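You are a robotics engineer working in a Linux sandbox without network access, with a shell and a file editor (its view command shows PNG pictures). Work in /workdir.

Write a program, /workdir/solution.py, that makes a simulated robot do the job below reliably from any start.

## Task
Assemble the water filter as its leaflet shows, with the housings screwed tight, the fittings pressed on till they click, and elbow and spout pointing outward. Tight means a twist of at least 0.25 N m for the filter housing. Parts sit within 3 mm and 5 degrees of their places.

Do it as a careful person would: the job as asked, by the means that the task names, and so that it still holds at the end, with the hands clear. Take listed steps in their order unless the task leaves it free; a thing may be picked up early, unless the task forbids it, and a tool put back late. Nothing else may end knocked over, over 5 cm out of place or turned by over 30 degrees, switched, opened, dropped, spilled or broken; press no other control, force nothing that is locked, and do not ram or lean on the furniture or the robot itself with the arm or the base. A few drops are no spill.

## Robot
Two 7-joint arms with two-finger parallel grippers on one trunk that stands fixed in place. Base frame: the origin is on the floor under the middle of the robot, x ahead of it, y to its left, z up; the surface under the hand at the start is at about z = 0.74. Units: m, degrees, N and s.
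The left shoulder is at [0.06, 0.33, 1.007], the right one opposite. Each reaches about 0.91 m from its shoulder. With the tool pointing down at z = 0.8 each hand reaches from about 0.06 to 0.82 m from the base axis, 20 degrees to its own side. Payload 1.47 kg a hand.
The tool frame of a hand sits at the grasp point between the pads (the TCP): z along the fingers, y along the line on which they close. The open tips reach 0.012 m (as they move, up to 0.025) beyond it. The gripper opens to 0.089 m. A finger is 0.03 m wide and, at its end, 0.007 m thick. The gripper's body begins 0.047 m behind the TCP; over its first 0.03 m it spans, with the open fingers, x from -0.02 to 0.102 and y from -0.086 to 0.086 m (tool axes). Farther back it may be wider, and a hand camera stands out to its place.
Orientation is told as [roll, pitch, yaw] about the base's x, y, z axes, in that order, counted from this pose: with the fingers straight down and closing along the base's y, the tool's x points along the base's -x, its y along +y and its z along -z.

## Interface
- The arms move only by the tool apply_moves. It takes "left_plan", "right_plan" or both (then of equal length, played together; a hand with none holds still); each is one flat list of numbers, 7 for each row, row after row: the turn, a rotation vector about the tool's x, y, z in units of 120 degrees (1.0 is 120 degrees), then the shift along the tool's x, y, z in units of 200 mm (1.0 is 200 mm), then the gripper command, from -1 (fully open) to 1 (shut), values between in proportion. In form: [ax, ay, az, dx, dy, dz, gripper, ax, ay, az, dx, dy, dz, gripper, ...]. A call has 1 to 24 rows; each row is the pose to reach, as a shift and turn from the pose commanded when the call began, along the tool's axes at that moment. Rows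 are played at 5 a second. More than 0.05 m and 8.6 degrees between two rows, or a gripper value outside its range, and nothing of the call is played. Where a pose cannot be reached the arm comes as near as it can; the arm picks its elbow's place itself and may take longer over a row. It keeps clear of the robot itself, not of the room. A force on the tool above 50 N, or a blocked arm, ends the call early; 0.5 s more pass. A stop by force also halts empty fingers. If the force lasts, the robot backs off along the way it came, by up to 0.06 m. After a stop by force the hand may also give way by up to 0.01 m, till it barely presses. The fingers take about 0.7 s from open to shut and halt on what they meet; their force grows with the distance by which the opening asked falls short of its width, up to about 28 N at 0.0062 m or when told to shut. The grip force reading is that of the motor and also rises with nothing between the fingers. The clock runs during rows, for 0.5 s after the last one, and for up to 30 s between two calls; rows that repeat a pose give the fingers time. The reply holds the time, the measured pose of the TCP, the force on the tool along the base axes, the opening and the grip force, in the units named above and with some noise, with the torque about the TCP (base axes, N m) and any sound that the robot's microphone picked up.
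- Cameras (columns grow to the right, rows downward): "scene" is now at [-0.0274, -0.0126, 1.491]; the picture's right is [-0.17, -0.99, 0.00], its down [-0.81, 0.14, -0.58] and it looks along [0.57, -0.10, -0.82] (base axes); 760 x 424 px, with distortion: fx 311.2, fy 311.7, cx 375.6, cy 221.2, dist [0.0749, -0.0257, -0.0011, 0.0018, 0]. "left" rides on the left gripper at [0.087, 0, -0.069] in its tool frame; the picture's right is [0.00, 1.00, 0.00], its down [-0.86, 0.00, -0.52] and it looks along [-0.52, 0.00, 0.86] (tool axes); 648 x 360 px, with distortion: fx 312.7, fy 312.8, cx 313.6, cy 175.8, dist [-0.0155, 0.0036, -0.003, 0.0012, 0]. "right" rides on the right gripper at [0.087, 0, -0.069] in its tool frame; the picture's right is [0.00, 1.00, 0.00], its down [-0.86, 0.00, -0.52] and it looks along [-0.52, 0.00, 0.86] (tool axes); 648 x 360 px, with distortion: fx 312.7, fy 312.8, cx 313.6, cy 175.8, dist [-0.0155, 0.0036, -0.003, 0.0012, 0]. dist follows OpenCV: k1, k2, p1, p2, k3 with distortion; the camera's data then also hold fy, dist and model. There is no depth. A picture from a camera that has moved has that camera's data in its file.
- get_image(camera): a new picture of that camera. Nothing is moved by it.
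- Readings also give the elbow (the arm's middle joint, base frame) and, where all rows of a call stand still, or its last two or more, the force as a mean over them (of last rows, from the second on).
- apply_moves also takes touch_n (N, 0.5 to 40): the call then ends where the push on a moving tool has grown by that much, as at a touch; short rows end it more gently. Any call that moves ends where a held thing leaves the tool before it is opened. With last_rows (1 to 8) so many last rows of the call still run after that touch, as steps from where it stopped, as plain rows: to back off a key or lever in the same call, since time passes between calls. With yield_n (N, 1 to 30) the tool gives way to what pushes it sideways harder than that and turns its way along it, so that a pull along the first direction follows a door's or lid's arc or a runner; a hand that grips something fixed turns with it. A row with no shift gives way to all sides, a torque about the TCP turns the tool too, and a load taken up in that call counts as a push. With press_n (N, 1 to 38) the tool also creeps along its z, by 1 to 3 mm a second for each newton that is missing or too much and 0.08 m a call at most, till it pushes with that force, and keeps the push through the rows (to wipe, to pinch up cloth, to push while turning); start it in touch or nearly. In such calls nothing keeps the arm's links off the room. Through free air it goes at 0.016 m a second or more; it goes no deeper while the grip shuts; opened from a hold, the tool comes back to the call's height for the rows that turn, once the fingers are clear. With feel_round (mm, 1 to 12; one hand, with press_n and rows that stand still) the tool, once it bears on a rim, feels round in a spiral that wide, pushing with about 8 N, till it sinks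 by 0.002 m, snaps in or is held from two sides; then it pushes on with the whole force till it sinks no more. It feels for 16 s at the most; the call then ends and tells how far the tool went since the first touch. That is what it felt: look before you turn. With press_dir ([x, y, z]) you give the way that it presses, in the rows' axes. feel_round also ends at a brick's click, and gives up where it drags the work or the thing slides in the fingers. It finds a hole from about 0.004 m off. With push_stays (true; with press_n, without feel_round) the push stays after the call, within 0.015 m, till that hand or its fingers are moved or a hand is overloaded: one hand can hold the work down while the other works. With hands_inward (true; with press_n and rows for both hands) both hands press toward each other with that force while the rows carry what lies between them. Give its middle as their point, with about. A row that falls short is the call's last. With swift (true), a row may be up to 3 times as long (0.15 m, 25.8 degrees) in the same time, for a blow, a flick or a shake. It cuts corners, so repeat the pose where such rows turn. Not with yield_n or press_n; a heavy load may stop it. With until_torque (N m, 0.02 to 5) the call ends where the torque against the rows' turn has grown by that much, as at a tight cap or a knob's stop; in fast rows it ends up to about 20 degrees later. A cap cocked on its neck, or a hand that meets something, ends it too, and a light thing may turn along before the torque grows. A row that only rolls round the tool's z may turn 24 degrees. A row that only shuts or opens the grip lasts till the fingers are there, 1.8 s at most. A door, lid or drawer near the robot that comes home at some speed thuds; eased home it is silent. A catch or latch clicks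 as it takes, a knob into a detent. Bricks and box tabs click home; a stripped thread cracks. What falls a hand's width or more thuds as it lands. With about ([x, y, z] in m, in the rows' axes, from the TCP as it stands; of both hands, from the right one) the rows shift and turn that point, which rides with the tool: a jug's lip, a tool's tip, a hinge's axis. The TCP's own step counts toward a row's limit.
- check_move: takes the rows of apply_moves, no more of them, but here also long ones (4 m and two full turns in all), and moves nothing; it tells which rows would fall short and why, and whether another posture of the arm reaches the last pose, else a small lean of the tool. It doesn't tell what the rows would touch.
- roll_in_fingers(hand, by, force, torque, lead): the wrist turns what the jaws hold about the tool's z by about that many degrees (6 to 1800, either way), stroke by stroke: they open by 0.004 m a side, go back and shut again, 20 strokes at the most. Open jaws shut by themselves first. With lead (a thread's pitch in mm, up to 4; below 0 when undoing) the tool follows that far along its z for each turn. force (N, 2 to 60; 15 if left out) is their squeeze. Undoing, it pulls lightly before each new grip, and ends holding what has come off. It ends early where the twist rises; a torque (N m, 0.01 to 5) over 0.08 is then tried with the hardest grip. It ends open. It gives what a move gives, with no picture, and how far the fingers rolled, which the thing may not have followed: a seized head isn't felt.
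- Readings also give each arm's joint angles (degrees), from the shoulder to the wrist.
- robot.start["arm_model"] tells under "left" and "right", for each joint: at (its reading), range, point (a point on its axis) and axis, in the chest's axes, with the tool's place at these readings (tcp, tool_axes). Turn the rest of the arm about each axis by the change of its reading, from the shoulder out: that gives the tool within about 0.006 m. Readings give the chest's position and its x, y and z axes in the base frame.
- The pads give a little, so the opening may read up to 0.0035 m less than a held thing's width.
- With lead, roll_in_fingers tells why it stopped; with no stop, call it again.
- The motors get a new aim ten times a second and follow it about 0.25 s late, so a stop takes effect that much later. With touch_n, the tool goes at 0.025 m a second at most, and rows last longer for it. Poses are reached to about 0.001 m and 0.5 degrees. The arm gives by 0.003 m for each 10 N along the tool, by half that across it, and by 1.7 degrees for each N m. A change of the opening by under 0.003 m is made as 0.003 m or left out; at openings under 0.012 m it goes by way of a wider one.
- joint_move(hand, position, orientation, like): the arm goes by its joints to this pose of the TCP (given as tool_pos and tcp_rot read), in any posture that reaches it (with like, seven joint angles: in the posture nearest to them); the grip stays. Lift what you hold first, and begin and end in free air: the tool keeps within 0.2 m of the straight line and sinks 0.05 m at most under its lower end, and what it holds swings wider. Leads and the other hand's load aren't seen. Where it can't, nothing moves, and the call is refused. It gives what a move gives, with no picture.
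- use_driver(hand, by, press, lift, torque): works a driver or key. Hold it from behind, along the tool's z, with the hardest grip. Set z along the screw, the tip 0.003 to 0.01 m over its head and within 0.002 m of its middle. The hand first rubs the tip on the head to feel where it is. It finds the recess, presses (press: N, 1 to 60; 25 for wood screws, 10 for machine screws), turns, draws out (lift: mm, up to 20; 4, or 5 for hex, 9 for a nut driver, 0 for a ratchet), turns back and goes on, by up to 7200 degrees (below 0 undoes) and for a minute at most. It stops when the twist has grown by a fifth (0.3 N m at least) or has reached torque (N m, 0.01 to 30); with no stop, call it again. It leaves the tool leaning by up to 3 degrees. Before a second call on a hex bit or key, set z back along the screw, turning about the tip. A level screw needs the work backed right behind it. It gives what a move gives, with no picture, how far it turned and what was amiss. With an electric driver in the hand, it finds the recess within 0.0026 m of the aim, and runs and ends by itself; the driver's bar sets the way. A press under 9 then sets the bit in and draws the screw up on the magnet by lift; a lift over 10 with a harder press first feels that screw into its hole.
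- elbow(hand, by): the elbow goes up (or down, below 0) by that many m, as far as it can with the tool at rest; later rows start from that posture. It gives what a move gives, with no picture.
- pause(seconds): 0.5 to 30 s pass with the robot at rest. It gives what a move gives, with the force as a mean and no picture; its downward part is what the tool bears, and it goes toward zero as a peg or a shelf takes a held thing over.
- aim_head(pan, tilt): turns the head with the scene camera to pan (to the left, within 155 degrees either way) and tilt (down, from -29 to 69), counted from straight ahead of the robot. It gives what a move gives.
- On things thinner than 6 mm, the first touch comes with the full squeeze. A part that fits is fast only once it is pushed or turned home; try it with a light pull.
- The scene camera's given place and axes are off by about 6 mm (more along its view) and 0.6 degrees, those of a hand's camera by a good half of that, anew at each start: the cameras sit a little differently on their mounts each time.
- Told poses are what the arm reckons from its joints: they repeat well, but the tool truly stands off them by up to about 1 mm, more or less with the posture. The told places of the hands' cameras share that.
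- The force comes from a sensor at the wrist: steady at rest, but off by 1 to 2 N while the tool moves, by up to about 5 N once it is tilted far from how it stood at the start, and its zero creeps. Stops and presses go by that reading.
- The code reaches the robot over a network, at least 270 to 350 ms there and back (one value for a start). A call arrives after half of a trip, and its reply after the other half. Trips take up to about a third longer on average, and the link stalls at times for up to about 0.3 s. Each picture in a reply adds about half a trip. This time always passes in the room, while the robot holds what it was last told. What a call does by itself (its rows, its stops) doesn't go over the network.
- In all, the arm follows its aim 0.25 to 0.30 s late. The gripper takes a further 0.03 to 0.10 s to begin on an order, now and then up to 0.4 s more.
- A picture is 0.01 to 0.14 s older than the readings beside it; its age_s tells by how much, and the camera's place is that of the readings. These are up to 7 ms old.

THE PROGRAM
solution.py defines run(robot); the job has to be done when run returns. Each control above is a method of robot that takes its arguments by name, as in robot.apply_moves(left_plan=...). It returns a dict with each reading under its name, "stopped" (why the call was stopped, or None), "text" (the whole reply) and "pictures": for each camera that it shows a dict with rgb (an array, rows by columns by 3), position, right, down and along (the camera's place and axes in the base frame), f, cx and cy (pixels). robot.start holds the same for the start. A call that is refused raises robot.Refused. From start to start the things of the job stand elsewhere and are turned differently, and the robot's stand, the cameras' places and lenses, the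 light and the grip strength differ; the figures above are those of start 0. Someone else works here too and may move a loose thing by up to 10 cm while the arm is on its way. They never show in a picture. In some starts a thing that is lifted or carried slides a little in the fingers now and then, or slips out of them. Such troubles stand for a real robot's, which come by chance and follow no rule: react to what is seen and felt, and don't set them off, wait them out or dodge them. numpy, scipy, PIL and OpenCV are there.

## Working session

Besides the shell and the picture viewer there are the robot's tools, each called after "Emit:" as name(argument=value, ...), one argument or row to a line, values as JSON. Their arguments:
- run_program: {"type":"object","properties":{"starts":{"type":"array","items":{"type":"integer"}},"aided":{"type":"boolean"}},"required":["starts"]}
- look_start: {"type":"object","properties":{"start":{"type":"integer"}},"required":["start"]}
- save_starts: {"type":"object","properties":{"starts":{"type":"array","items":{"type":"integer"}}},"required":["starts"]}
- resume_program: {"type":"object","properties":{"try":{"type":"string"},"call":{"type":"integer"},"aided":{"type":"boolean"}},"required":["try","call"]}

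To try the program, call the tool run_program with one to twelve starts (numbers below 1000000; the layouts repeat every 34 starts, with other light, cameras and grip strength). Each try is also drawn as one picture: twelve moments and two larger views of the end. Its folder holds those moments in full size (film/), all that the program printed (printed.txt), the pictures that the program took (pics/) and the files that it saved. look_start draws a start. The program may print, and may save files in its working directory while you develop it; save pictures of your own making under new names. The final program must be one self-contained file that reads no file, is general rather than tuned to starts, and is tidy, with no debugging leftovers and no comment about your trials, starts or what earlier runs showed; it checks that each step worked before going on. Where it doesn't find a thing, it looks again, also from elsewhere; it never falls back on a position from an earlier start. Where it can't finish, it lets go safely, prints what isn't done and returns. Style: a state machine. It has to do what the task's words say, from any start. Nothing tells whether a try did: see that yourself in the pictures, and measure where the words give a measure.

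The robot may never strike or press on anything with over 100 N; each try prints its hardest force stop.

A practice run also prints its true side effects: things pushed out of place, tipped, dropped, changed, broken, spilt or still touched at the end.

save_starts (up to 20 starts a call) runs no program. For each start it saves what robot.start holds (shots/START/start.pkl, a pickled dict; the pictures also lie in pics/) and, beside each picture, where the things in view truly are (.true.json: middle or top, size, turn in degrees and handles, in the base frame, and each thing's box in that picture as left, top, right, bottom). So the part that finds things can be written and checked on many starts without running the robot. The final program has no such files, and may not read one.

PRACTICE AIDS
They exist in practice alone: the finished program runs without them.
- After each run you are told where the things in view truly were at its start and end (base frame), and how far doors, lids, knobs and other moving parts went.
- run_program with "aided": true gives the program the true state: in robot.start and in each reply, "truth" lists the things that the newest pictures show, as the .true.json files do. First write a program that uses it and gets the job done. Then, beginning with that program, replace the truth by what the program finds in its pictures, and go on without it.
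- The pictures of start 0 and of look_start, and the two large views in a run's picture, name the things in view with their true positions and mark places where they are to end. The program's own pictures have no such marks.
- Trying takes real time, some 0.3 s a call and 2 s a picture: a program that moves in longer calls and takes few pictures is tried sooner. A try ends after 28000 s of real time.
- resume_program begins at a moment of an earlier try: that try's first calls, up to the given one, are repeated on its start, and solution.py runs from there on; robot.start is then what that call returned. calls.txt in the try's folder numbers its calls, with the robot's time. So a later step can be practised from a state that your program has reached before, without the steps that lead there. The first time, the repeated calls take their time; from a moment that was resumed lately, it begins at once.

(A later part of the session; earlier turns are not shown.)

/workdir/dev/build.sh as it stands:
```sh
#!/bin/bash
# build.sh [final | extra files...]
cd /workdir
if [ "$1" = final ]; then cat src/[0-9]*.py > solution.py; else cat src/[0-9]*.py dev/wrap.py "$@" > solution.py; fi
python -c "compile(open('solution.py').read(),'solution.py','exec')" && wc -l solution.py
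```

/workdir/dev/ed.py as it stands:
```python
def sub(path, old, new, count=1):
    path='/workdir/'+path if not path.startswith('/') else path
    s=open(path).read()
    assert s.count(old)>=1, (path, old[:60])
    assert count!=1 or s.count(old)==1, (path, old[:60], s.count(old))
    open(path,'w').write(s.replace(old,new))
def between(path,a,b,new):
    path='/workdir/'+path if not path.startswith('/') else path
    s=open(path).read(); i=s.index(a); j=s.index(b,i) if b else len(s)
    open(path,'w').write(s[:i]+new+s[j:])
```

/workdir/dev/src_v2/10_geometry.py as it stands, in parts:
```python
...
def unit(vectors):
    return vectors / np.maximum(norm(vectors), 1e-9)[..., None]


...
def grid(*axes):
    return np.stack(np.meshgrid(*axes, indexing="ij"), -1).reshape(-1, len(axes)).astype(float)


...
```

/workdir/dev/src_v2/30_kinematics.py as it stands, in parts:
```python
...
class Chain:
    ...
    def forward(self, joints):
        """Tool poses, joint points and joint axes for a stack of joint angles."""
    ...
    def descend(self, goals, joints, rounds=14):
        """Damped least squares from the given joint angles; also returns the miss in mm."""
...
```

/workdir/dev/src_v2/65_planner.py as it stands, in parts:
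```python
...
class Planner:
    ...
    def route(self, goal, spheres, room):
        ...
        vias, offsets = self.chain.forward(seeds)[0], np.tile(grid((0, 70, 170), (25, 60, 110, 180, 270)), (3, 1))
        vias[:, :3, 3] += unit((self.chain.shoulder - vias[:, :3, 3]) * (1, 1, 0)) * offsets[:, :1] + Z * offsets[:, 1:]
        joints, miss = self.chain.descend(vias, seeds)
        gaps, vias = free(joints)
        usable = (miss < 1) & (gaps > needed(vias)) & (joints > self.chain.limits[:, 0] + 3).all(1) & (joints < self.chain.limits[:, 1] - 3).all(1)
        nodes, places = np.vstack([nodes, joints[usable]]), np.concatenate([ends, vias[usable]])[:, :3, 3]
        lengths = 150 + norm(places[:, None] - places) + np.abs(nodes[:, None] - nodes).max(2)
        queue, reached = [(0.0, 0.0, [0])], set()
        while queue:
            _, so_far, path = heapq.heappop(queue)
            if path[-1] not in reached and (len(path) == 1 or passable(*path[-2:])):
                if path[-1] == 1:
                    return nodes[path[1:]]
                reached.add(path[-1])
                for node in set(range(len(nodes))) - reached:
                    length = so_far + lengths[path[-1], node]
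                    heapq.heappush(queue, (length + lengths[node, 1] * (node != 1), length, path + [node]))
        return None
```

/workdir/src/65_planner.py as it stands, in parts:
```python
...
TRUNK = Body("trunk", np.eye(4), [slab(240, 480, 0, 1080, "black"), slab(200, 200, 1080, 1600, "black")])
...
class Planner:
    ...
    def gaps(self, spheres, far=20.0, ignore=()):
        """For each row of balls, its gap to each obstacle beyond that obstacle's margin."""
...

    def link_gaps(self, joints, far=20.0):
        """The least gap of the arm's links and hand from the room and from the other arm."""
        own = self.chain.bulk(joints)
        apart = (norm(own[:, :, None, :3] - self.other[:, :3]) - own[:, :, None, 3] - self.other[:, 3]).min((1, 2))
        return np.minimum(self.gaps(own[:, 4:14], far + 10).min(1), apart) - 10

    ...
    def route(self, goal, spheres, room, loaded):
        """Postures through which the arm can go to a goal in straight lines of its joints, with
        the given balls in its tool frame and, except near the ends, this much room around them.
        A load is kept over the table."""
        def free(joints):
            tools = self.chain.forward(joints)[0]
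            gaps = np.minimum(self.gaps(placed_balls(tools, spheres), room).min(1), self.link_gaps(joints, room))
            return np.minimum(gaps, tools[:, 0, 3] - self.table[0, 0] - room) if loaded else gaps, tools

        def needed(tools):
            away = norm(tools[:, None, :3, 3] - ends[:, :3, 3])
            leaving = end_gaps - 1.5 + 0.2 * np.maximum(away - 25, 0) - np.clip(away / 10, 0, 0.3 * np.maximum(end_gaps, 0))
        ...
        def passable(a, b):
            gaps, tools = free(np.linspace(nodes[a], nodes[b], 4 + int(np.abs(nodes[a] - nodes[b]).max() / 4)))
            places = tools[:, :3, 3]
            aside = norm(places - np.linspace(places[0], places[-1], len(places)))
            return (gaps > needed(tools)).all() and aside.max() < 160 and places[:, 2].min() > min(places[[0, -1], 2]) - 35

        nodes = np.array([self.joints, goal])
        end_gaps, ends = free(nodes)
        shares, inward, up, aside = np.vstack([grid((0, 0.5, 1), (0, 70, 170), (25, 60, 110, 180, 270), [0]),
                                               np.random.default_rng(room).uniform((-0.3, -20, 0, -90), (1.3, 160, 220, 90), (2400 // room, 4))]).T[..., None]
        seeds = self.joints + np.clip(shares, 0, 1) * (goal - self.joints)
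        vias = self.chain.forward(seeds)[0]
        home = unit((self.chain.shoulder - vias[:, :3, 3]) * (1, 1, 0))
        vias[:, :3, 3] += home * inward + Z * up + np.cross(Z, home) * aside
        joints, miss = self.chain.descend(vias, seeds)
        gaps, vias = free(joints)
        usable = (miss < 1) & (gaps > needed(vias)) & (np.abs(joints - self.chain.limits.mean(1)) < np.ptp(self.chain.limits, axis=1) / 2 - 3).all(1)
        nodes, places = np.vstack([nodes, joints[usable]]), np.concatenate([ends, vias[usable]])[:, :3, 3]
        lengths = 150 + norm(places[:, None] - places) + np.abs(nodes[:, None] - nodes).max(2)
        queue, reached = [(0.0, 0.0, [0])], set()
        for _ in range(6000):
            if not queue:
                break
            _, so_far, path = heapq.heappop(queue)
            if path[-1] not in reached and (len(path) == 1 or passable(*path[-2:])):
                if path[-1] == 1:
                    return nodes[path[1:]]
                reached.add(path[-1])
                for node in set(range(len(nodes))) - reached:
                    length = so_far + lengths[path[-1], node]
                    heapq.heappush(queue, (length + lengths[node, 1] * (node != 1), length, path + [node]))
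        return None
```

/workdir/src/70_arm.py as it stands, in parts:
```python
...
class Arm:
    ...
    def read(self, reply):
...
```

```bash
cd /workdir && cat > /tmp/e.py <<'EOF'
exec(open('/workdir/dev/ed.py').read())
sub('src/65_planner.py','''    def link_gaps(self, joints, far=20.0):''','''    def link_gaps(self, joints, far=20.0, ignore=()):''')
sub('src/65_planner.py','''self.gaps(own[:, 4:14], far + 10).min(1), apart) - 10''','''self.gaps(own[:, 4:14], far + 10, ignore).min(1), apart) - 10''')
sub('src/65_planner.py','''self.link_gaps(joints, room))''','''self.link_gaps(joints, room, [TRUNK]))''')
sub('src/65_planner.py','''        A load is kept over the table."""''','''        A load is kept over the table.  The robot itself keeps the links off its trunk."""''')
between('src/65_planner.py','''        shares, inward, up, aside = np.vstack''','''        joints, miss = self.chain.descend(vias, seeds)''','''        shares, inward, up = grid((0, 0.5, 1), (0, 70, 170), (25, 60, 110, 180, 270)).T[..., None]
        seeds = self.joints + shares * (goal - self.joints)
        vias = self.chain.forward(seeds)[0]
        vias[:, :3, 3] += unit((self.chain.shoulder - vias[:, :3, 3]) * (1, 1, 0)) * inward + Z * up
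''')
sub('src/65_planner.py','''        for _ in range(6000):
            if not queue:
                break
            _, so_far''','''        while queue:
            _, so_far''')
EOF
python /tmp/e.py; export OMP_NUM_THREADS=1 OPENBLAS_NUM_THREADS=1; (python dev/t3.py 0 > /tmp/t3a.txt 2>&1 &  python dev/t3.py 1 > /tmp/t3b.txt 2>&1; wait); cat /tmp/t3a.txt /tmp/t3b.txt
```

```text
34 + ring:r4.1/0/7 ring:r4.0/0/7 ring:l4.6/0/7 resi:r0.9/0/0 + carb:l0.9/0/0 + + sedi:l0.8/0/0 + + plug:l1.9/0/0 + plug:l2.2/0/0 + + plug:l4.4/26/14 + ++ hous:l4.2/28/59[1.1/0/180] + ++ hous:r4.3/59/30[1.1/0/180] + ++ hous:r6.6/21/74[1.1/0/180] + ++ knob:r3.9/14/14 gaug:r2.1/14/14 + spou:r1.2/0/0(7s) + + >>elbo:r9.5/30/59^0(8s) + + elbo:r2.6/14/14 37s
36 + ring:l6.4/16/8 + + ring:l4.1/0/7 + + ring:l4.1/0/7 + + resi:l2.4/14/14 + + carb:l1.0/14/14 + + sedi:l1.0/14/14 + + plug:l4.8/30/30 + plug:l4.1/0/0 + plug:l2.0/0/0 ++ hous:r5.8/44/45[6.1/24/60] + + hous:r5.9/27/59[1.6/0/180] + >>hous:r2.4/3/0^89(9s) ++ room20 hous:r4.2/59/30[1.1/0/180] + room20 knob:r2.8/14/14 + gaug:r1.8/0/0 ++ + spou:r2.4/29/30 elbo:XXX 40s
38 + ring:l4.2/0/6 + + ring:l5.3/16/8 + + ring:l4.2/0/6 + carb:l5.3/13/60 + + resi:l1.3/14/14 + + sedi:l0.7/0/0 + + plug:l3.8/14/14 + plug:l4.0/14/14 + + plug:l3.6/39/0 + hous:r4.3/28/59[1.9/0/180] + + hous:r1.3/14/14[1.1/0/180] + + hous:r5.2/32/59[1.1/0/180] + + knob:r1.9/0/0 + ++ gaug:r1.5/0/0 + spou:r1.1/0/0 + ++ >>elbo:r7.6/13/15^89(10s) + + >>elbo:l6.9/59/30^0(5s) + elbo:l1.9/14/14 29s
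40 + ring:l4.2/0/6 + ring:l5.3/16/8 + ring:l4.2/0/6 + + carb:l1.0/0/0 + + resi:l1.0/14/14 + sedi:l0.8/0/0 + + plug:l4.1/0/0 + + plug:l5.1/5/45 + plug:r6.9/14/14 + + hous:r5.8/8/75[1.6/0/180](6s) + NOROUTE >>hous:r7.9/19/74^0(9s) ++ + hous:r1.3/14/14[1.1/0/180] + + >>hous:r3.0/13/15^89(11s) + hous:l4.2/30/59[1.1/0/180] + knob:r2.5/0/0 ++ + gaug:r1.4/0/0 + spou:r1.1/1/0 ++ room20 >>elbo:r7.5/41/30^0(5s) + elbo:l1.9/14/14 46s
42 + ring:l4.1/0/6 + ring:l4.1/0/6 + ring:l4.1/0/6 + carb:l1.1/14/14 + + resi:l1.3/14/14 + + sedi:l0.8/0/0 + + plug:l1.9/0/0 + + plug:l4.3/10/30 + + plug:l2.0/0/0 + hous:r1.3/14/14[1.1/0/180] + + hous:r5.0/56/30[1.1/0/180] ++ ++ hous:r6.2/21/74[1.1/0/180] ++ ++ knob:r1.9/0/0 + ++ gaug:r1.5/0/0 ++ spou:r1.1/1/0 ++ room20 >>elbo:r6.5/4/0^89(19s) room20 >>elbo:r8.2/30/59^0(8s) + + room8 elbo:l2.3/14/14 40s
44 + ring:r4.2/0/6 + ring:l4.3/0/6 + ring:l4.4/0/6 + sedi:l0.8/0/0 + carb:l0.9/0/0 + resi:l0.9/0/0 + + plug:l2.6/0/0 + plug:l4.1/24/14 + plug:l2.1/0/0 + hous:r5.6/32/59[1.1/0/180] ++ + hous:r5.5/43/45[1.1/0/180] + + hous:r6.3/33/59[1.1/0/180] ++ gaug:r1.6/0/0 ++ ++ knob:r1.8/0/0 ++ ++ >>elbo:r6.7/10/15^89(19s) + +++ >>elbo:r7.1/59/30^0(6s) + ++ elbo:l3.1/14/14 ++ spou:r0.9/0/0 41s
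35 + ring:r4.2/0/6 ring:l4.2/0/6 + ring:l4.7/7/0 + + + carb:r0.9/0/0 + resi:l1.2/14/14 + + sedi:l1.0/14/14 + + plug:l2.1/0/0 + plug:l2.1/0/0 + + plug:l3.9/14/14 + room20 hous:r6.0/30/59[1.1/0/180] +++ +++ hous:r7.0/22/74[1.1/0/180] ++ ++ >>hous:r8.0/30/0^89(9s) ++ hous:r4.0/30/59[1.1/0/180] + ++ knob:r2.1/0/0 + ++ gaug:r1.7/0/0 ++ + spou:r2.1/14/14(8s) + + >>elbo:r3.7/7/15^89(15s) + + >>elbo:r7.1/59/30^0(6s) + +++ elbo:r2.0/14/14 57s
37 + ring:l4.4/7/0 + + ring:l4.3/7/0 + + ring:l4.3/7/0 + sedi:l0.8/0/0 + carb:l0.9/0/0 + + resi:l1.1/14/14 + + plug:l2.1/0/0 + plug:l4.2/25/14 + plug:l2.0/0/0 + + hous:r4.9/40/45[1.1/0/180] + + >>hous:r9.8/31/74^0(16s) ++ + hous:l1.0/0/0[1.1/0/180](4s) room8 room20 >>hous:r14.6/40/59^0(10s) ++ + hous:l1.0/0/0[1.1/0/180] + ++ gaug:r2.9/30/30 + + ++ knob:l2.0/0/0 + >>elbo:r12.1/28/59^0(6s) + + ++ elbo:l2.0/14/14 ++ spou:r0.9/0/0 52s
39 + ring:r4.1/0/6 + + ring:r4.0/0/6 + + ring:r4.1/0/6 + sedi:l0.9/0/0 + carb:l1.3/14/14 + ++ resi:r0.9/0/0 + plug:l2.1/0/0 + + plug:r2.3/0/0 + plug:l4.9/30/30 + ++ hous:r5.2/32/59[1.1/0/180] + + hous:r1.0/0/0[1.1/0/180] + + hous:r6.4/17/74[1.1/0/180] + ++ gaug:r1.8/0/0 + ++ knob:r2.9/14/14 + ++ >>elbo:r8.1/43/45^0(7s) + ++ elbo:r2.1/14/14 + spou:r1.0/0/0 21s
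41 + ring:r4.2/0/7 + ring:l4.3/0/7 + + ring:l4.3/0/7 + + sedi:l0.9/0/0 + + carb:l0.7/0/0 + + resi:l1.1/14/14 + + plug:l3.4/0/0 + plug:l2.3/0/0 + + plug:l3.0/0/0 + hous:r1.0/0/0[1.1/0/180] + room20 hous:r5.4/32/59[1.1/0/180] + + hous:r6.6/38/59[1.1/0/180] room8 ++ gaug:r1.9/0/0 ++ ++ knob:r2.2/0/0 ++ + >>elbo:r5.6/5/0^89(19s) ++ +++ >>elbo:r7.4/59/30^0(8s) + ++ elbo:l3.3/14/14 ++ spou:r0.9/0/0 45s
43 + ring:l4.2/0/7 + ring:l5.3/16/8 + + ring:l4.1/0/7 + carb:l0.8/0/0 + ++ resi:l4.4/45/45 + + sedi:l0.8/0/0 + + plug:l2.4/0/0 + plug:r2.1/0/0 + plug:l2.1/0/0 + + hous:r6.2/15/74[1.1/0/180] ++ + hous:r6.5/16/75[1.1/0/180] ++ ++ hous:r6.1/23/59[1.1/0/180] + knob:r2.4/0/0 + + gaug:r2.1/0/0 + spou:r1.2/0/0 + room20 >>elbo:r8.4/31/59^0(6s) + + elbo:l2.2/14/14 23s
45 + ring:r4.1/0/6 ring:r4.1/0/6 + ring:l4.3/7/0 + sedi:l0.8/0/0 + carb:r0.9/0/0 + resi:l5.1/16/74 ++ + plug:r2.2/0/0 + plug:l2.3/0/0 + plug:l2.4/0/0 + hous:r1.3/14/14[1.1/0/180] + + hous:r4.3/42/45[1.1/0/180] ++ + hous:r7.1/35/59[1.1/0/180] ++ ++ gaug:r1.8/0/0 ++ +++ knob:r3.6/14/14 + + >>elbo:r8.7/29/59^0(6s) + + elbo:r2.1/14/14 ++ room20 spou:r0.9/0/0 27s
```

```bash
cd /workdir && echo "LAST_STAGE=2" > /tmp/ls2.py && dev/build.sh /tmp/ls2.py
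```

```text
2558 solution.py
```

Emit:
run_program(
  starts=[46,47,48],
  aided=true,
)

```text
start 46: the program ran to its end; ended at 591 s after 296 calls; force stops 0; side effects: none; picture: runs/020_start46/film.png
truly, at the start (base frame, m): filter base middle [0.636, -0.036, 0.771], turned -1.0 degrees; sealing ring middle [0.522, 0.396, 0.758], turned -93.0 degrees; sediment cartridge middle [0.691, 0.299, 0.798], turned -93.0 degrees; cartridge plug middle [0.605, 0.374, 0.765], turned -93.0 degrees; sealing ring middle [0.516, 0.309, 0.758], turned -93.0 degrees; carbon cartridge middle [0.804, 0.42, 0.79], turned 57.0 degrees; cartridge plug middle [0.601, 0.304, 0.765], turned -93.0 degrees; sealing ring middle [0.511, 0.222, 0.758], turned -93.0 degrees; resin cartridge middle [0.718, 0.399, 0.798], turned 149.0 degrees; cartridge plug middle [0.437, -0.03, 0.755], turned -99.0 degrees; filter housing middle [0.651, -0.185, 0.776], turned 162.0 degrees; filter housing middle [0.553, -0.318, 0.776], turned -152.0 degrees; filter housing middle [0.685, -0.446, 0.773], turned -92.0 degrees; inlet elbow middle [0.525, 0.144, 0.749], turned -152.0 degrees; pressure gauge middle [0.548, -0.234, 0.765], turned 90.0 degrees; flow knob middle [0.455, -0.163, 0.752], turned -51.0 degrees
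truly, at the end (base frame, m): filter base middle [0.636, -0.036, 0.771], turned -1.0 degrees; sealing ring middle [0.55, -0.003, 0.789], turned -167.0 degrees; sediment cartridge middle [0.691, 0.299, 0.798], turned -93.0 degrees; cartridge plug middle [0.605, 0.374, 0.765], turned -93.0 degrees; sealing ring middle [0.636, -0.004, 0.778], turned -120.0 degrees; carbon cartridge middle [0.804, 0.42, 0.79], turned 57.0 degrees; cartridge plug middle [0.601, 0.304, 0.765], turned -93.0 degrees; sealing ring middle [0.72, -0.008, 0.791], turned -96.0 degrees; resin cartridge middle [0.718, 0.399, 0.798], turned 149.0 degrees; cartridge plug middle [0.699, -0.292, 0.763], turned -146.0 degrees; filter housing middle [0.651, -0.185, 0.776], turned 162.0 degrees; filter housing middle [0.553, -0.318, 0.776], turned -152.0 degrees; filter housing middle [0.685, -0.446, 0.773], turned -92.0 degrees; inlet elbow middle [0.525, 0.144, 0.749], turned -152.0 degrees; pressure gauge middle [0.548, -0.234, 0.765], turned 90.0 degrees; flow knob middle [0.455, -0.163, 0.752], turned -51.0 degrees
5 mishaps; ['Not done: ring (stage 2), ring (stage 2)']  real 570 s, sim 590 s

start 47: the program ran to its end; ended at 222 s after 114 calls; force stops 0; side effects: none; picture: runs/020_start47/film.png
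truly, at the start (base frame, m): filter base middle [0.562, 0.005, 0.771], turned 125.0 degrees; sealing ring middle [0.513, 0.386, 0.758], turned -90.0 degrees; sediment cartridge middle [0.664, 0.274, 0.798], turned -52.0 degrees; cartridge plug middle [0.598, 0.37, 0.765], turned -90.0 degrees; sealing ring middle [0.513, 0.299, 0.758], turned -90.0 degrees; carbon cartridge middle [0.456, 0.485, 0.79], turned -59.0 degrees; cartridge plug middle [0.677, 0.361, 0.763], turned 95.0 degrees; sealing ring middle [0.513, 0.212, 0.758], turned -90.0 degrees; resin cartridge middle [0.744, 0.089, 0.79], turned 173.0 degrees; cartridge plug middle [0.75, 0.4, 0.756], turned 96.0 degrees; filter housing middle [0.615, -0.458, 0.772], turned -93.0 degrees; filter housing middle [0.704, -0.282, 0.776], turned -1.0 degrees; filter housing middle [0.491, -0.458, 0.768], turned -16.0 degrees; inlet elbow middle [0.753, 0.022, 0.749], turned -110.0 degrees; pressure gauge middle [0.518, -0.342, 0.765], turned 94.0 degrees; flow knob middle [0.436, -0.267, 0.752], turned 112.0 degrees
truly, at the end (base frame, m): filter base middle [0.562, 0.005, 0.771], turned 125.0 degrees; sealing ring middle [0.486, 0.059, 0.778], turned -90.0 degrees; sediment cartridge middle [0.664, 0.274, 0.798], turned -52.0 degrees; cartridge plug middle [0.598, 0.37, 0.765], turned -90.0 degrees; sealing ring middle [0.536, -0.013, 0.778], turned -142.0 degrees; carbon cartridge middle [0.456, 0.485, 0.79], turned -59.0 degrees; cartridge plug middle [0.677, 0.361, 0.763], turned 95.0 degrees; sealing ring middle [0.585, -0.084, 0.778], turned -162.0 degrees; resin cartridge middle [0.744, 0.089, 0.79], turned 173.0 degrees; cartridge plug middle [0.75, 0.4, 0.756], turned 96.0 degrees; filter housing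 middle [0.615, -0.458, 0.772], turned -93.0 degrees; filter housing middle [0.704, -0.282, 0.776], turned -1.0 degrees; filter housing middle [0.491, -0.458, 0.768], turned -16.0 degrees; inlet elbow middle [0.753, 0.022, 0.749], turned -110.0 degrees; pressure gauge middle [0.518, -0.342, 0.765], turned 94.0 degrees; flow knob middle [0.436, -0.267, 0.752], turned 112.0 degrees
0 mishaps; ['Not done: sediment (stage 3), carbon (st']  real 239 s, sim 222 s

start 48: the program ran to its end; ended at 1607 s after 558 calls; force stops 0; side effects: none; picture: runs/020_start48/film.png
truly, at the start (base frame, m): filter base middle [0.58, 0.121, 0.771], turned -176.0 degrees; sealing ring middle [0.52, 0.442, 0.758], turned -90.0 degrees; sediment cartridge middle [0.661, 0.353, 0.798], turned -13.0 degrees; cartridge plug middle [0.707, 0.418, 0.763], turned -122.0 degrees; sealing ring middle [0.52, 0.355, 0.758], turned -90.0 degrees; carbon cartridge middle [0.492, 0.549, 0.79], turned -169.0 degrees; cartridge plug middle [0.64, 0.29, 0.762], turned 82.0 degrees; sealing ring middle [0.52, 0.268, 0.758], turned -90.0 degrees; resin cartridge middle [0.445, 0.475, 0.79], turned 45.0 degrees; cartridge plug middle [0.738, -0.021, 0.755], turned 91.0 degrees; filter housing middle [0.412, -0.054, 0.768], turned 82.0 degrees; filter housing middle [0.674, -0.294, 0.776], turned 110.0 degrees; filter housing middle [0.769, -0.101, 0.768], turned 15.0 degrees; inlet elbow middle [0.49, -0.449, 0.749], turned 144.0 degrees; pressure gauge middle [0.584, -0.194, 0.765], turned -74.0 degrees; flow knob middle [0.462, -0.116, 0.752], turned -93.0 degrees
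truly, at the end (base frame, m): filter base middle [0.58, 0.121, 0.771], turned -176.0 degrees; sealing ring middle [0.52, 0.442, 0.758], turned -90.0 degrees; sediment cartridge middle [0.705, 0.309, 0.798], turned -22.0 degrees; cartridge plug middle [0.707, 0.418, 0.763], turned -122.0 degrees; sealing ring middle [0.52, 0.355, 0.758], turned -90.0 degrees; carbon cartridge middle [0.506, 0.55, 0.79], turned -156.0 degrees; cartridge plug middle [0.685, 0.509, 0.755], turned 142.0 degrees; sealing ring middle [0.52, 0.268, 0.758], turned -90.0 degrees; resin cartridge middle [0.606, 0.57, 0.79], turned 85.0 degrees; cartridge plug middle [0.606, -0.03, 0.755], turned 54.0 degrees; filter housing middle [0.726, 0.57, 0.768], turned 151.0 degrees; filter housing middle [0.674, -0.294, 0.776], turned 110.0 degrees; filter housing middle [0.771, -0.101, 0.768], turned 14.0 degrees; inlet elbow middle [0.49, -0.449, 0.749], turned 144.0 degrees; pressure gauge middle [0.584, -0.194, 0.765], turned -74.0 degrees; flow knob middle [0.462, -0.116, 0.752], turned -93.0 degrees
0 mishaps; ['Not done: ring (stage 2), ring (stage 2)']  real 2092 s, sim 1607 s
```

```bash
cd /workdir; cut -c1-210 runs/020_start46/trace.txt | head -150
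```

```text
     0 s call 0 snap 0 survey 
     find base False [array([657., -34., 771.])] 
     find carbon False [array([802.6, 421.8, 790. ]), array([824.6, 446.2, 788.6]), array([803.7, 422.1, 790. ])] 
     find carbon False [array([803.7, 422.6, 790. ]), array([831.2, 450.2, 786.3]), array([806.7, 423.4, 800.1])] 
     find housing False [array([ 690.5, -444.9,  770.5]), array([ 689.4, -443.8,  771.9])] 
     find gauge False [array([ 549.4, -233.4,  765.1]), array([ 956.2, -184. ,  756.3]), array([523.3, 148.7, 753.7])] 
     find carbon False [array([803.7, 422.6, 790. ]), array([831.2, 450.2, 786.3]), array([806.7, 423.4, 800.1])] 
     find housing False [array([ 690.5, -444.9,  770.5]), array([ 689.8, -444.1,  771.5]), array([ 689.4, -443.8,  771.9])] 
     find gauge False [array([ 549.4, -233.4,  765.1]), array([ 955.4, -184. ,  756.8]), array([ 956.2, -184. ,  756.3])] 
     cpu 49 s
    52 s call 32 snap 1 decide 
    52 s call 32 snap 2 hunt missing ['carbon', 'housing', 'gauge']
     find carbon True [802.3 420.9 790. ] truth-est [ 1.7 -0.9  0. ] tilt 0/0
     find housing False [array([ 687.4, -441.8,  775.3]), array([ 688.5, -443. ,  773.6]), array([ 690.8, -444.9,  770.2])] 
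     find gauge False [array([ 549.4, -233.4,  765.1]), array([935.3, 204.6, 761.4]), array([946.6, 198.5, 751. ])] 
     cpu 8 s
   100 s call 42 snap 3 decide 
   100 s call 42 snap 4 hunt missing ['housing', 'gauge']
     route room 35 2
     route room 35 2
     find housing True [ 687.6 -443.9  773.5] truth-est [-2.6 -2.1 -0.5] tilt 95/94
     find gauge False [array([ 549.2, -233.2,  765.2]), array([ 954.6, -182.6,  758.9]), array([935.3, 204.6, 761.4])] 
   128 s call 54 snap 5 decide 
   128 s call 54 snap 6 hunt missing ['gauge']
     route room 35 2
     find gauge False [array([ 550.9, -232.8,  765.2]), array([ 954.6, -182.6,  758.9]), array([931.2, 205. , 762.9])] 
   148 s call 64 snap 7 decide 
   148 s call 64 snap 8 hunt missing ['gauge']
     find gauge False [array([ 550.9, -232.8,  765.2]), array([931.2, 205. , 762.9]), array([941. , 204.5, 762. ])] 
   162 s call 73 snap 9 decide 
   162 s call 73 snap 10 hunt missing ['gauge']
     find gauge False [array([936.7, 210.7, 766.1]), array([ 550.8, -232.6,  765.2]), array([934.2, 210.6, 765.9])] 
   188 s call 83 snap 11 decide 
   188 s call 83 snap 12 hunt missing ['gauge']
     find gauge False [array([ 550.6, -232.6,  765.2]), array([938.1, 210.2, 765.1]), array([926.8, 212.3, 769.9])] 
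   208 s call 93 snap 13 decide 
   208 s call 93 snap 14 hunt missing ['gauge']
     route room 35 4
     route room 35 2
     find gauge False [array([932.3, 211.3, 767.5]), array([ 550.8, -232.3,  764.5]), array([930.6, 211.8, 768.7])] 
   232 s call 106 snap 15 decide 
   232 s call 106 snap 16 hunt missing ['gauge']
     find gauge False [array([930.5, 211.9, 768.9]), array([ 550.7, -232.3,  764.5]), array([924.2, 213.6, 772.9])] 
   255 s call 116 snap 17 decide 
   255 s call 116 snap 18 hunt missing ['gauge']
     find gauge True [919.1 219.4 785.5] truth-est [-371.1 -453.4  -20.5] tilt 0/114
   275 s call 125 snap 19 decide 
== right ring step 2 cost 5.0 lean 16/9 w9 at [510.4 223.  758.7] tilt 0
   275 s call 125 snap 20 reach 
     route room 35 2
     confirm ring True sup 0.72 match 0.97 [ 5.  -0.8  0. ] [ 0.  -0.  -0.5] truth-est [-4.3 -0.2 -0.7] tilt 0/0
While in 'reach': things near the ring are not where they were
   290 s call 131 snap 21 recover 
   293 s call 132 snap 22 decide 
== left ring step 2 cost 4.8 lean 16/9 w9 at [515.3 222.2 758.7] tilt 0
   293 s call 132 snap 23 reach 
     route room 35 2
     confirm ring True sup 0.82 match 0.97 [-4.5  0.9  0. ] [-0.   0.  -0.3] truth-est [ 0.2 -1.1 -0.7] tilt 0/0
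While in 'reach': things near the ring are not where they were
   304 s call 138 snap 24 recover 
   308 s call 139 snap 25 decide 
== right ring step 2 cost 5.1 lean 16/9 w9 at [510.8 223.1 758.7] tilt 0
   308 s call 139 snap 26 reach 
     route room 35 2
     confirm ring True sup 0.75 match 0.97 [-0.9 -0.1  0. ] [-0.   0.  -0.5] truth-est [ 1.1 -1.  -0.7] tilt 0/0
   317 s call 144 snap 27 grasp 
     ! 146 apply_moves {'touch_n': 3} ['stopped in row 17 (right hand): the force on the tool changed by as much as was asked']
   329 s call 148 snap 28 carry  w 9.9
     route room 35 2
   332 s call 150 snap 29 align 
     held sup [0.5099999904632568, 0.5600000023841858]  [-1.7 -0.1 -1.4] [ 1.9 -0.7 -0.1] truth-est [-0.8 -1.8  0.5] tilt 2/5 log 152
     base sup 0.62 [-1.5 -1.9 -1.2] [-0.02, -0.27, 0.19] truth-est [1.1 0.8 0. ] tilt 0/0
     held sup [0.5299999713897705, 0.6000000238418579] SLID [-2.6 -0.2 -0.8] [ 0.9 -2.9 -0. ] truth-est [-0.6 -2.1  0.8] tilt 4/8 log 155
     base sup 0.67 [ 0.1  0.4 -1.1] [-0.02, -0.24, -0.01] truth-est [1.3 1.1 0. ] tilt 0/0
     held sup [0.6000000238418579, 0.6000000238418579]  [-0.1 -0.2 -0.1] [ 0.2  0.2 -0. ] truth-est [-0.7 -2.5  1.6] tilt 4/6 log 158
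     base sup 0.67 [ 0.5  0.8 -1.3] [-0.04, -0.25, 0.02] truth-est [1.1 1.1 0. ] tilt 0/0
     held sup [0.5799999833106995, 0.5699999928474426]  [-0.  -0.1 -0. ] [ 0.2  0.2 -0. ] truth-est [-0.6 -2.6  1.1] tilt 4/7 log 162
     base sup 0.64 [ 0.2  0.9 -1.2] [0.03, -0.18, 0.04] truth-est [1.2 1.  0. ] tilt 0/0
   347 s call 164 snap 30 hook 
     ! 165 apply_moves {'touch_n': 3} ['stopped in row 8 (right hand): the force on the tool changed by as much as was asked']
   351 s call 166 snap 31 release height 21.9 F [-0.6  0.1  1.1] w 9.9
   354 s call 168 snap 32 check 
     base sup 0.67 [ 0.6  1.1 -1.2] [-0.03, -0.24, 0.11] truth-est [0.9 0.6 0. ] tilt 0/0
     confirm ring True sup 0.79 match 0.58 [-2.8 -1.8 10.9] [ 15.9 -16.7  -0.4] truth-est [ 0.5 -1.3  1.4] tilt 26/23
While in 'check': the ring is not seen where it was put
   355 s call 170 snap 33 recover 
   358 s call 171 snap 34 decide 
   358 s call 171 snap 35 hunt missing ['ring']
     find ring False [array([721.2,  -5.5, 790.7]), array([721. ,  -5.5, 790.8]), array([721.3,  -5.4, 790.9])] 
   374 s call 180 snap 36 decide 
   374 s call 180 snap 37 hunt missing ['ring']
     route room 35 2
     route room 35 2
     find ring True [720.1  -6.2 791.3] truth-est [-0.1 -1.8 -0.3] tilt 26/28
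   392 s call 191 snap 38 decide 
== left ring step 1 cost 3.9 lean 0/7 w9 at [515.4 309.9 758.7] tilt 0
   392 s call 191 snap 39 reach 
     confirm ring True sup 0.84 match 0.97 [ 0.7 -0.2  0. ] [ 0.   0.  -0.5] truth-est [-0.1 -0.6 -0.7] tilt 0/0
   404 s call 195 snap 40 grasp 
     ! 197 apply_moves {'touch_n': 3} ['stopped in row 17 (left hand): the force on the tool changed by as much as was asked']
   416 s call 199 snap 41 carry  w 9.2
     route room 35 2
   420 s call 201 snap 42 align 
     held sup [0.7599999904632568, 0.7799999713897705]  [-0.4  0.1 -0.6] [ 1.  -0.5 -0. ] truth-est [-0.4 -0.1 -0.2] tilt 6/6 log 203
     base sup 0.58 [ 1.2  0.8 -1.1] [0.03, 0.15, -0.21] truth-est [-0.6 -0.7  0. ] tilt 0/0
     held sup [0.7699999809265137, 0.7799999713897705]  [-0.4  0.2 -0.5] [ 0.9 -0.4 -0. ] truth-est [-0.6 -0.4 -0.6] tilt 7/7 log 206
     base sup 0.56 [-0.2 -0.8 -1. ] [0.03, 0.19, -0.05] truth-est [-0.8 -0.4  0. ] tilt 0/0
     held sup [0.7900000214576721, 0.800000011920929]  [-0.5  0.2 -0.5] [ 1.  -0.4 -0. ] truth-est [-0.5 -0.6 -0.3] tilt 7/7 log 210
     base sup 0.55 [-0.3 -0.4 -1.1] [-0.01, 0.3, 0.02] truth-est [-0.9 -0.6  0. ] tilt 0/0
   433 s call 212 snap 43 hook 
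     ! 213 apply_moves {'touch_n': 3} ['stopped in row 10 (left hand): the force on the tool changed by as much as was asked']
   437 s call 214 snap 44 release height 20.6 F [-1.4  1.2  0.4] w 9.2
   440 s call 216 snap 45 check 
     base sup 0.61 [-0.7 -0.3 -1.1] [0.06, 0.09, -0.02] truth-est [-0.5 -0.8  0. ] tilt 0/0
     confirm ring True sup 0.90 match 0.27 [-0.4 -0.8 -0.1] [-0.1  0.5  0. ] truth-est [-0.4  0.1 -0.6] tilt 0/0
   441 s call 218 snap 46 decide 
== left ring step 0 cost 3.8 lean 0/7 w9 at [520.3 396.9 758.7] tilt 0
   441 s call 218 snap 47 reach 
     route room 35 2
     confirm ring True sup 0.81 match 0.98 [ 0.8 -0.6  0. ] [-0.  -0.  -0.5] truth-est [ 0.9 -0.3 -0.7] tilt 0/0
   450 s call 222 snap 48 grasp 
     ! 224 apply_moves {'touch_n': 3} ['stopped in row 17 (left hand): the force on the tool changed by as much as was asked']
   462 s call 226 snap 49 carry  w 9.9
     route room 35 2
   465 s call 228 snap 50 align 
     held sup [0.7799999713897705, 0.7400000095367432]  [-0.4  0.  -1. ] [ 1.8 -0.4 -0. ] truth-est [ 0.1  0.4 -0.4] tilt 4/5 log 230
     base sup 0.62 [-0.2 -0.4 -1.3] [0.21, -0.01, -0.06] truth-est [-1.  -0.5  0. ] tilt 0/0
     held sup [0.7799999713897705, 0.7699999809265137]  [-0.7  0.1 -1.1] [ 1.9 -0.4 -0.1] truth-est [ 0.4  0.2 -1.1] tilt 7/7 log 233
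     base sup 0.61 [-0.8 -0.5 -1. ] [0.21, 0.01, -0.02] truth-est [-0.7 -0.2  0. ] tilt 0/0
     held sup [0.7699999809265137, 0.7799999713897705]  [-0.6  0.2 -1.1] [ 1.9 -0.4 -0.1] truth-est [-0.2 -0.1 -0.6] tilt 6/7 log 237
     base sup 0.69 [-0.3 -0.2 -1.3] [0.15, 0.02, -0.03] truth-est [-1.3 -0.3  0. ] tilt 0/0
   477 s call 239 snap 51 hook 
     ! 240 apply_moves {'touch_n': 3} ['stopped in row 8 (left hand): the force on the tool changed by as much as was asked']
   481 s call 241 snap 52 release height 22.6 F [-0.7  1.8  0.4] w 9.9
   484 s call 243 snap 53 check 
     base sup 0.67 [-1.  -0.3 -1.3] [0.19, -0.04, 0.02] truth-est [-0.8 -0.4  0. ] tilt 0/0
     confirm ring True sup 0.83 match 0.50 [-1.1 -0.7  8.8] [-10.9  -3.9  -0.1] truth-est [0.9 0.5 1.5] tilt 13/12
While in 'check': the ring is not seen where it was put
   486 s call 245 snap 54 recover 
   488 s call 246 snap 55 decide 
   488 s call 246 snap 56 hunt missing ['ring']
     find ring True [552.9  -4.1 785.9] truth-est [-2.9  1.1  3.1] tilt 13/20
   506 s call 256 snap 57 decide 
   506 s call 256 snap 58 tamp 
     base sup 0.63 [ 2.4 -2.  -1.1] [0.27, -0.05, 0.08] truth-est [-3.8  1.1  0. ] tilt 0/0
     ! 262 apply_moves {'touch_n': 9} ['stopped in row 14 (right hand): the force on the tool changed by as much as was asked']
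   522 s call 263 snap 59 check 
     base sup 0.61 [-0.4 -0.6 -0.9] [0.27, -0.03, 0.02] truth-est [-3.7  1.4  0. ] tilt 0/0
     confirm ring True sup 0.74 match 0.57 [-0.3 -0.4  9.2] [-11.3  14.   -0.1] truth-est [-2.8  2.2  1.1] tilt 18/18
While in 'check': the ring is not seen where it was put
```

```bash
cd /workdir && grep -E '^==|cpu|While|give_up' runs/020_start48/trace.txt | cut -c1-200 | head -70
```

```text
     cpu 95 s
     cpu 35 s
     cpu 14 s
     cpu 15 s
     cpu 20 s
     cpu 26 s
     cpu 26 s
     cpu 20 s
     cpu 17 s
     cpu 17 s
     cpu 17 s
     cpu 17 s
     cpu 18 s
     cpu 18 s
     cpu 17 s
     cpu 19 s
     cpu 19 s
     cpu 31 s
     cpu 15 s
     cpu 21 s
     cpu 19 s
     cpu 14 s
     cpu 13 s
     cpu 14 s
     cpu 15 s
     cpu 7 s
     cpu 8 s
     cpu 8 s
     cpu 6 s
     cpu 8 s
     cpu 9 s
     cpu 7 s
     cpu 7 s
     cpu 17 s
== left resin ASIDE [604.9 550.1 740. ] tilt 0 cost 0.9 lean 0/0 w38 at [443.5 475.2 787.7] tilt 0
     cpu 10 s
== left carbon ASIDE [504.9 550.1 740. ] tilt 0 cost 0.7 lean 0/0 w38 at [490.9 548.9 790. ] tilt 0
     cpu 9 s
== left carbon ASIDE [504.9 550.1 740. ] tilt 0 cost 0.6 lean 0/0 w38 at [505.4 550.5 790. ] tilt 0
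     cpu 9 s
== left carbon ASIDE [504.9 550.1 740. ] tilt 0 cost 0.6 lean 0/0 w38 at [505.4 550.3 790. ] tilt 0
     cpu 9 s
== left plug ASIDE [685. 510. 740.] tilt 0 cost 5.7 lean 18/30 w16 at [637.9 289.9 760.7] tilt 37
     cpu 13 s
== left plug ASIDE [605. -30. 740.] tilt 0 cost 7.7 lean 17/15 w16 at [736.8 -21.6 751.1] tilt 2
     cpu 9 s
== left resin ASIDE [605.  570.1 740. ] tilt 0 cost 0.8 lean 0/0 w38 at [602.2 552.3 790. ] tilt 0
     cpu 13 s
== left plug ASIDE [605. -30. 740.] tilt 0 cost 2.0 lean 0/0 w16 at [604.6 -27.1 755. ] tilt 0
     cpu 13 s
== left plug ASIDE [605. -30. 740.] tilt 0 cost 1.8 lean 0/0 w16 at [605.1 -29.7 755. ] tilt 0
     cpu 14 s
== left sediment ASIDE [704.9 309.9 848. ] tilt 180 cost 5.0 lean 0/0 w38 at [659.5 353.4 795.7] tilt 180
     cpu 34 s
== left housing ASIDE [671.3 601.  768. ] tilt 90 cost 4.8 lean 1/0 w52 at [411.5 -52.  766. ] tilt 89
     cpu 16 s
  1588 s call 557 snap 156 give_up missing ['spout board', 'housing']
VERDICT  ['give_up']
```

```bash
cd /workdir && cut -c1-170 runs/020_start48/trace.txt | head -50; cut -c1-210 runs/020_start46/trace.txt | sed -n 150,200p;  grep -E 'release|confirm ring|held sup' runs/020_start47/trace.txt | cut -c1-200
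```

```text
     0 s call 0 snap 0 survey 
     find base False [array([576.4, 126.2, 771. ])] 
     find leaflet False [array([899. ,  29.9, 875.6])] 
     find spout board False [array([604.5, 350.8, 757. ])] 
     find ring board False [array([604.5, 350.8, 757. ])] 
     find base False [array([576.4, 126.2, 771. ])] 
     find leaflet False [array([899. ,  29.9, 875.6])] 
     find spout board False [array([604.6, 350.8, 757. ])] 
     find ring board False [array([604.6, 350.8, 757. ])] 
     find sediment False [array([589.9, 177.6, 770. ]), array([576.7, 178. , 774.4]), array([600.5, 175.7, 782.5])] 
     find base False [array([576.4, 126.2, 771. ])] 
     find leaflet False [array([899. ,  29.9, 875.6])] 
     find spout board False [array([604.7, 350.9, 757. ])] 
     find ring board False [array([604.7, 350.9, 757. ])] 
     find sediment False [array([589.9, 177.6, 770. ]), array([576.7, 178. , 774.4]), array([600.5, 175.7, 782.5])] 
     find base False [array([578.8, 121.3, 771. ])] 
     find leaflet False [array([934.1,  10.6, 875.6])] 
     find spout board False [] 
     find plug False [] 
     find sediment False [array([603. , 178. , 774.3]), array([587.5, 176.4, 771.6])] 
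     find spout False [array([563.8, 102.2, 805.7]), array([550.7, 156.1, 782.7]), array([525.6, 112.7, 749.6])] 
     find housing False [] 
     find gauge False [array([542.4, 182.3, 765.4]), array([615. , 182.4, 762.7]), array([485.3, 173.4, 764. ])] 
     find elbow False [array([667.9,  86.8, 784.3]), array([835.8, 151.6, 776. ]), array([812.4, -68.7, 761.3])] 
     find base False [array([578.8, 121.2, 771. ])] 
     find spout board False [] 
     find base False [array([578.8, 121.2, 771. ])] 
     find plug False [] 
     find sediment False [array([603. , 178. , 774.3]), array([587.5, 176.4, 771.6])] 
     find spout False [array([519.1, 121.1, 768.6]), array([563.8, 102.2, 805.7]), array([550.7, 156.1, 782.7])] 
     find housing False [] 
     find gauge False [array([542.4, 182.3, 765.4]), array([615. , 182.4, 762.7]), array([485.3, 173.4, 764. ])] 
     find elbow False [array([667.9,  86.8, 784.3]), array([670.8,  93.2, 783.5]), array([580.5,  80.7, 767.6])] 
     cpu 95 s
    56 s call 32 snap 1 decide 
    56 s call 32 snap 2 hunt missing ['base', 'spout board', 'plug', 'sediment', 'spout', 'housing', 'gauge', 'elbow']
     route room 35 2
     find base True [579. 120. 771.] truth-est [1. 1. 0.] tilt 0/0
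     find spout board False [] 
     find plug False [] 
     find sediment True [659.5 353.4 795.7] truth-est [ 1.5 -0.4  2.3] tilt 0/180
     find spout False [] 
     find housing False [] 
     find gauge False [] 
     find elbow False [array([669.8,  96.1, 783.8]), array([834.5, 142.9, 765. ])] 
     find spout board False [] 
     find plug True [705.6 418.3 760.4] truth-est [ 1.4 -0.3  2.6] tilt 0/2
     find spout board False [] 
     find spout False [] 
     find housing False [] 
While in 'check': the ring is not seen where it was put
   524 s call 265 snap 60 recover 
   527 s call 266 snap 61 decide 
   527 s call 266 snap 62 hunt missing ['ring']
     find ring True [552.8  -2.7 787.8] truth-est [-2.8 -0.3  1.2] tilt 18/24
   538 s call 275 snap 63 decide 
== right plug ASIDE [ 700.  -292.5  748. ] tilt 0 cost 1.9 lean 0/0 w16 at [437.  -29.2 755. ] tilt 0
   538 s call 275 snap 64 reach 
     confirm plug True sup 0.78 match 0.98 [2.4 2.2 0. ] [-0.  -0.  -0.4] truth-est [-2.4 -3.   0. ] tilt 0/0
   549 s call 279 snap 65 grasp 
   559 s call 283 snap 66 carry  w 16.0
     route room 35 2
   564 s call 285 snap 67 align 
     held sup [0.46000000834465027, 0.4399999976158142, 0.3199999928474426, 0.44999998807907104, 0.3400000035762787, 0.46000000834465027, 0.3799999952316284, 0.33000001311302185]  [-0.1  0.4 -0. ] [-0. -0.  0.]
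   569 s call 289 snap 68 insert 
     ! 290 apply_moves {'touch_n': 4} ['stopped in row 14 (right hand): the force on the tool changed by as much as was asked']
   572 s call 290 snap 69 release height 0.2 F [ 0.4 -0.1  0.4] w 16.0
   575 s call 292 snap 70 check 
     confirm plug True sup 0.82 match 0.99 [2.6 1.  0. ] [ 0.   0.  -0.4] truth-est [-3.6 -0.5  0. ] tilt 0/0
   577 s call 294 snap 71 decide 
   577 s call 294 snap 72 give_up missing []
   577 s call 294 snap 73 finish 
     route room 35 2
Not done: ring (stage 2), ring (stage 2), sediment (stage 3), carbon (stage 3), resin (stage 3), plug (stage 4), plug (stage 4), plug (stage 4), housing (stage 5), housing (stage 5), housing (stage 5), gauge (s
VERDICT  ['tamp', 'give_up']
     confirm ring True sup 0.80 match 0.98 [ 0.2 -0.2  0. ] [ 0.   0.  -0.4] truth-est [ 0.9  0.  -0.7] tilt 0/0
     held sup [0.699999988079071, 0.6899999976158142]  [-0.3 -0.8 -1.9] [ 3.   0.2 -0. ] truth-est [ 1.1  0.7 -0.3] tilt 4/4 log 45
     held sup [0.6100000143051147, 0.6899999976158142] SLID [-0.4 -0.6 -3.4] [ 2.8  1.4 -0. ] truth-est [ 1.   0.2 -1.9] tilt 6/7 log 48
     held sup [0.7799999713897705, 0.7900000214576721]  [ 0.4 -0.1  0.3] [0.2 0.  0. ] truth-est [ 0.6 -0.5 -1.8] tilt 6/7 log 52
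   126 s call 56 snap 7 release height 22.9 F [-0.3  0.6  0.3] w 10.0
     confirm ring True sup 0.81 match 0.27 [-0.1 -0.   0.1] [ 0.5  0.1 -0. ] truth-est [ 1.   0.4 -0.8] tilt 0/0
     confirm ring True sup 0.82 match 0.96 [-0.1  0.3  0.3] [-1.5 -0.6 -0.2] truth-est [ 1.4 -0.6 -1.8] tilt 0/1
     held sup [0.6899999976158142, 0.7200000286102295]  [-0.3 -0.5 -0.6] [ 0.7  0.5 -0. ] truth-est [ 0.9 -0.2 -1.3] tilt 7/6 log 72
     held sup [0.6700000166893005, 0.7200000286102295]  [-0.3 -0.6 -0.6] [ 0.7  0.6 -0. ] truth-est [ 0.5  0.  -1. ] tilt 7/7 log 75
     held sup [0.6600000262260437, 0.7200000286102295]  [ 0.1 -0.7 -0.4] [0.6 0.6 0. ] truth-est [ 0.1 -0.  -1.5] tilt 8/7 log 79
   172 s call 83 snap 15 release height 21.1 F [-0.7  0.   0.5] w 9.2
     confirm ring True sup 0.85 match 0.26 [-0.  -0.5  0.1] [-0.6 -0.1 -0. ] truth-est [ 1.4  0.3 -0.8] tilt 0/1
     confirm ring True sup 0.87 match 0.96 [0.4 0.5 0.2] [-1.3  0.3 -0.1] truth-est [ 1.1 -0.3 -1.7] tilt 0/1
     held sup [0.6700000166893005, 0.699999988079071]  [ 0.7 -0.9 -1.6] [ 2.9 -0.2  0.1] truth-est [ 0.9 -0.2 -1.3] tilt 3/4 log 98
     held sup [0.6499999761581421, 0.6800000071525574]  [ 1.  -0.8 -1.3] [ 2.6 -0.2  0.1] truth-est [ 0.7 -0.2 -1.6] tilt 6/8 log 101
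     held sup [0.7200000286102295, 0.7400000095367432]  [ 0.4 -0.8 -1.4] [ 2.6 -0.1  0. ] truth-est [ 0.8  0.2 -1.7] tilt 6/7 log 105
   214 s call 109 snap 23 release height 23.0 F [-0.9 -0.5  0.1] w 9.6
     confirm ring True sup 0.77 match 0.27 [0.2 0.3 0.2] [-0.1  1.  -0. ] truth-est [ 0.3 -0.  -0.9] tilt 0/1
```

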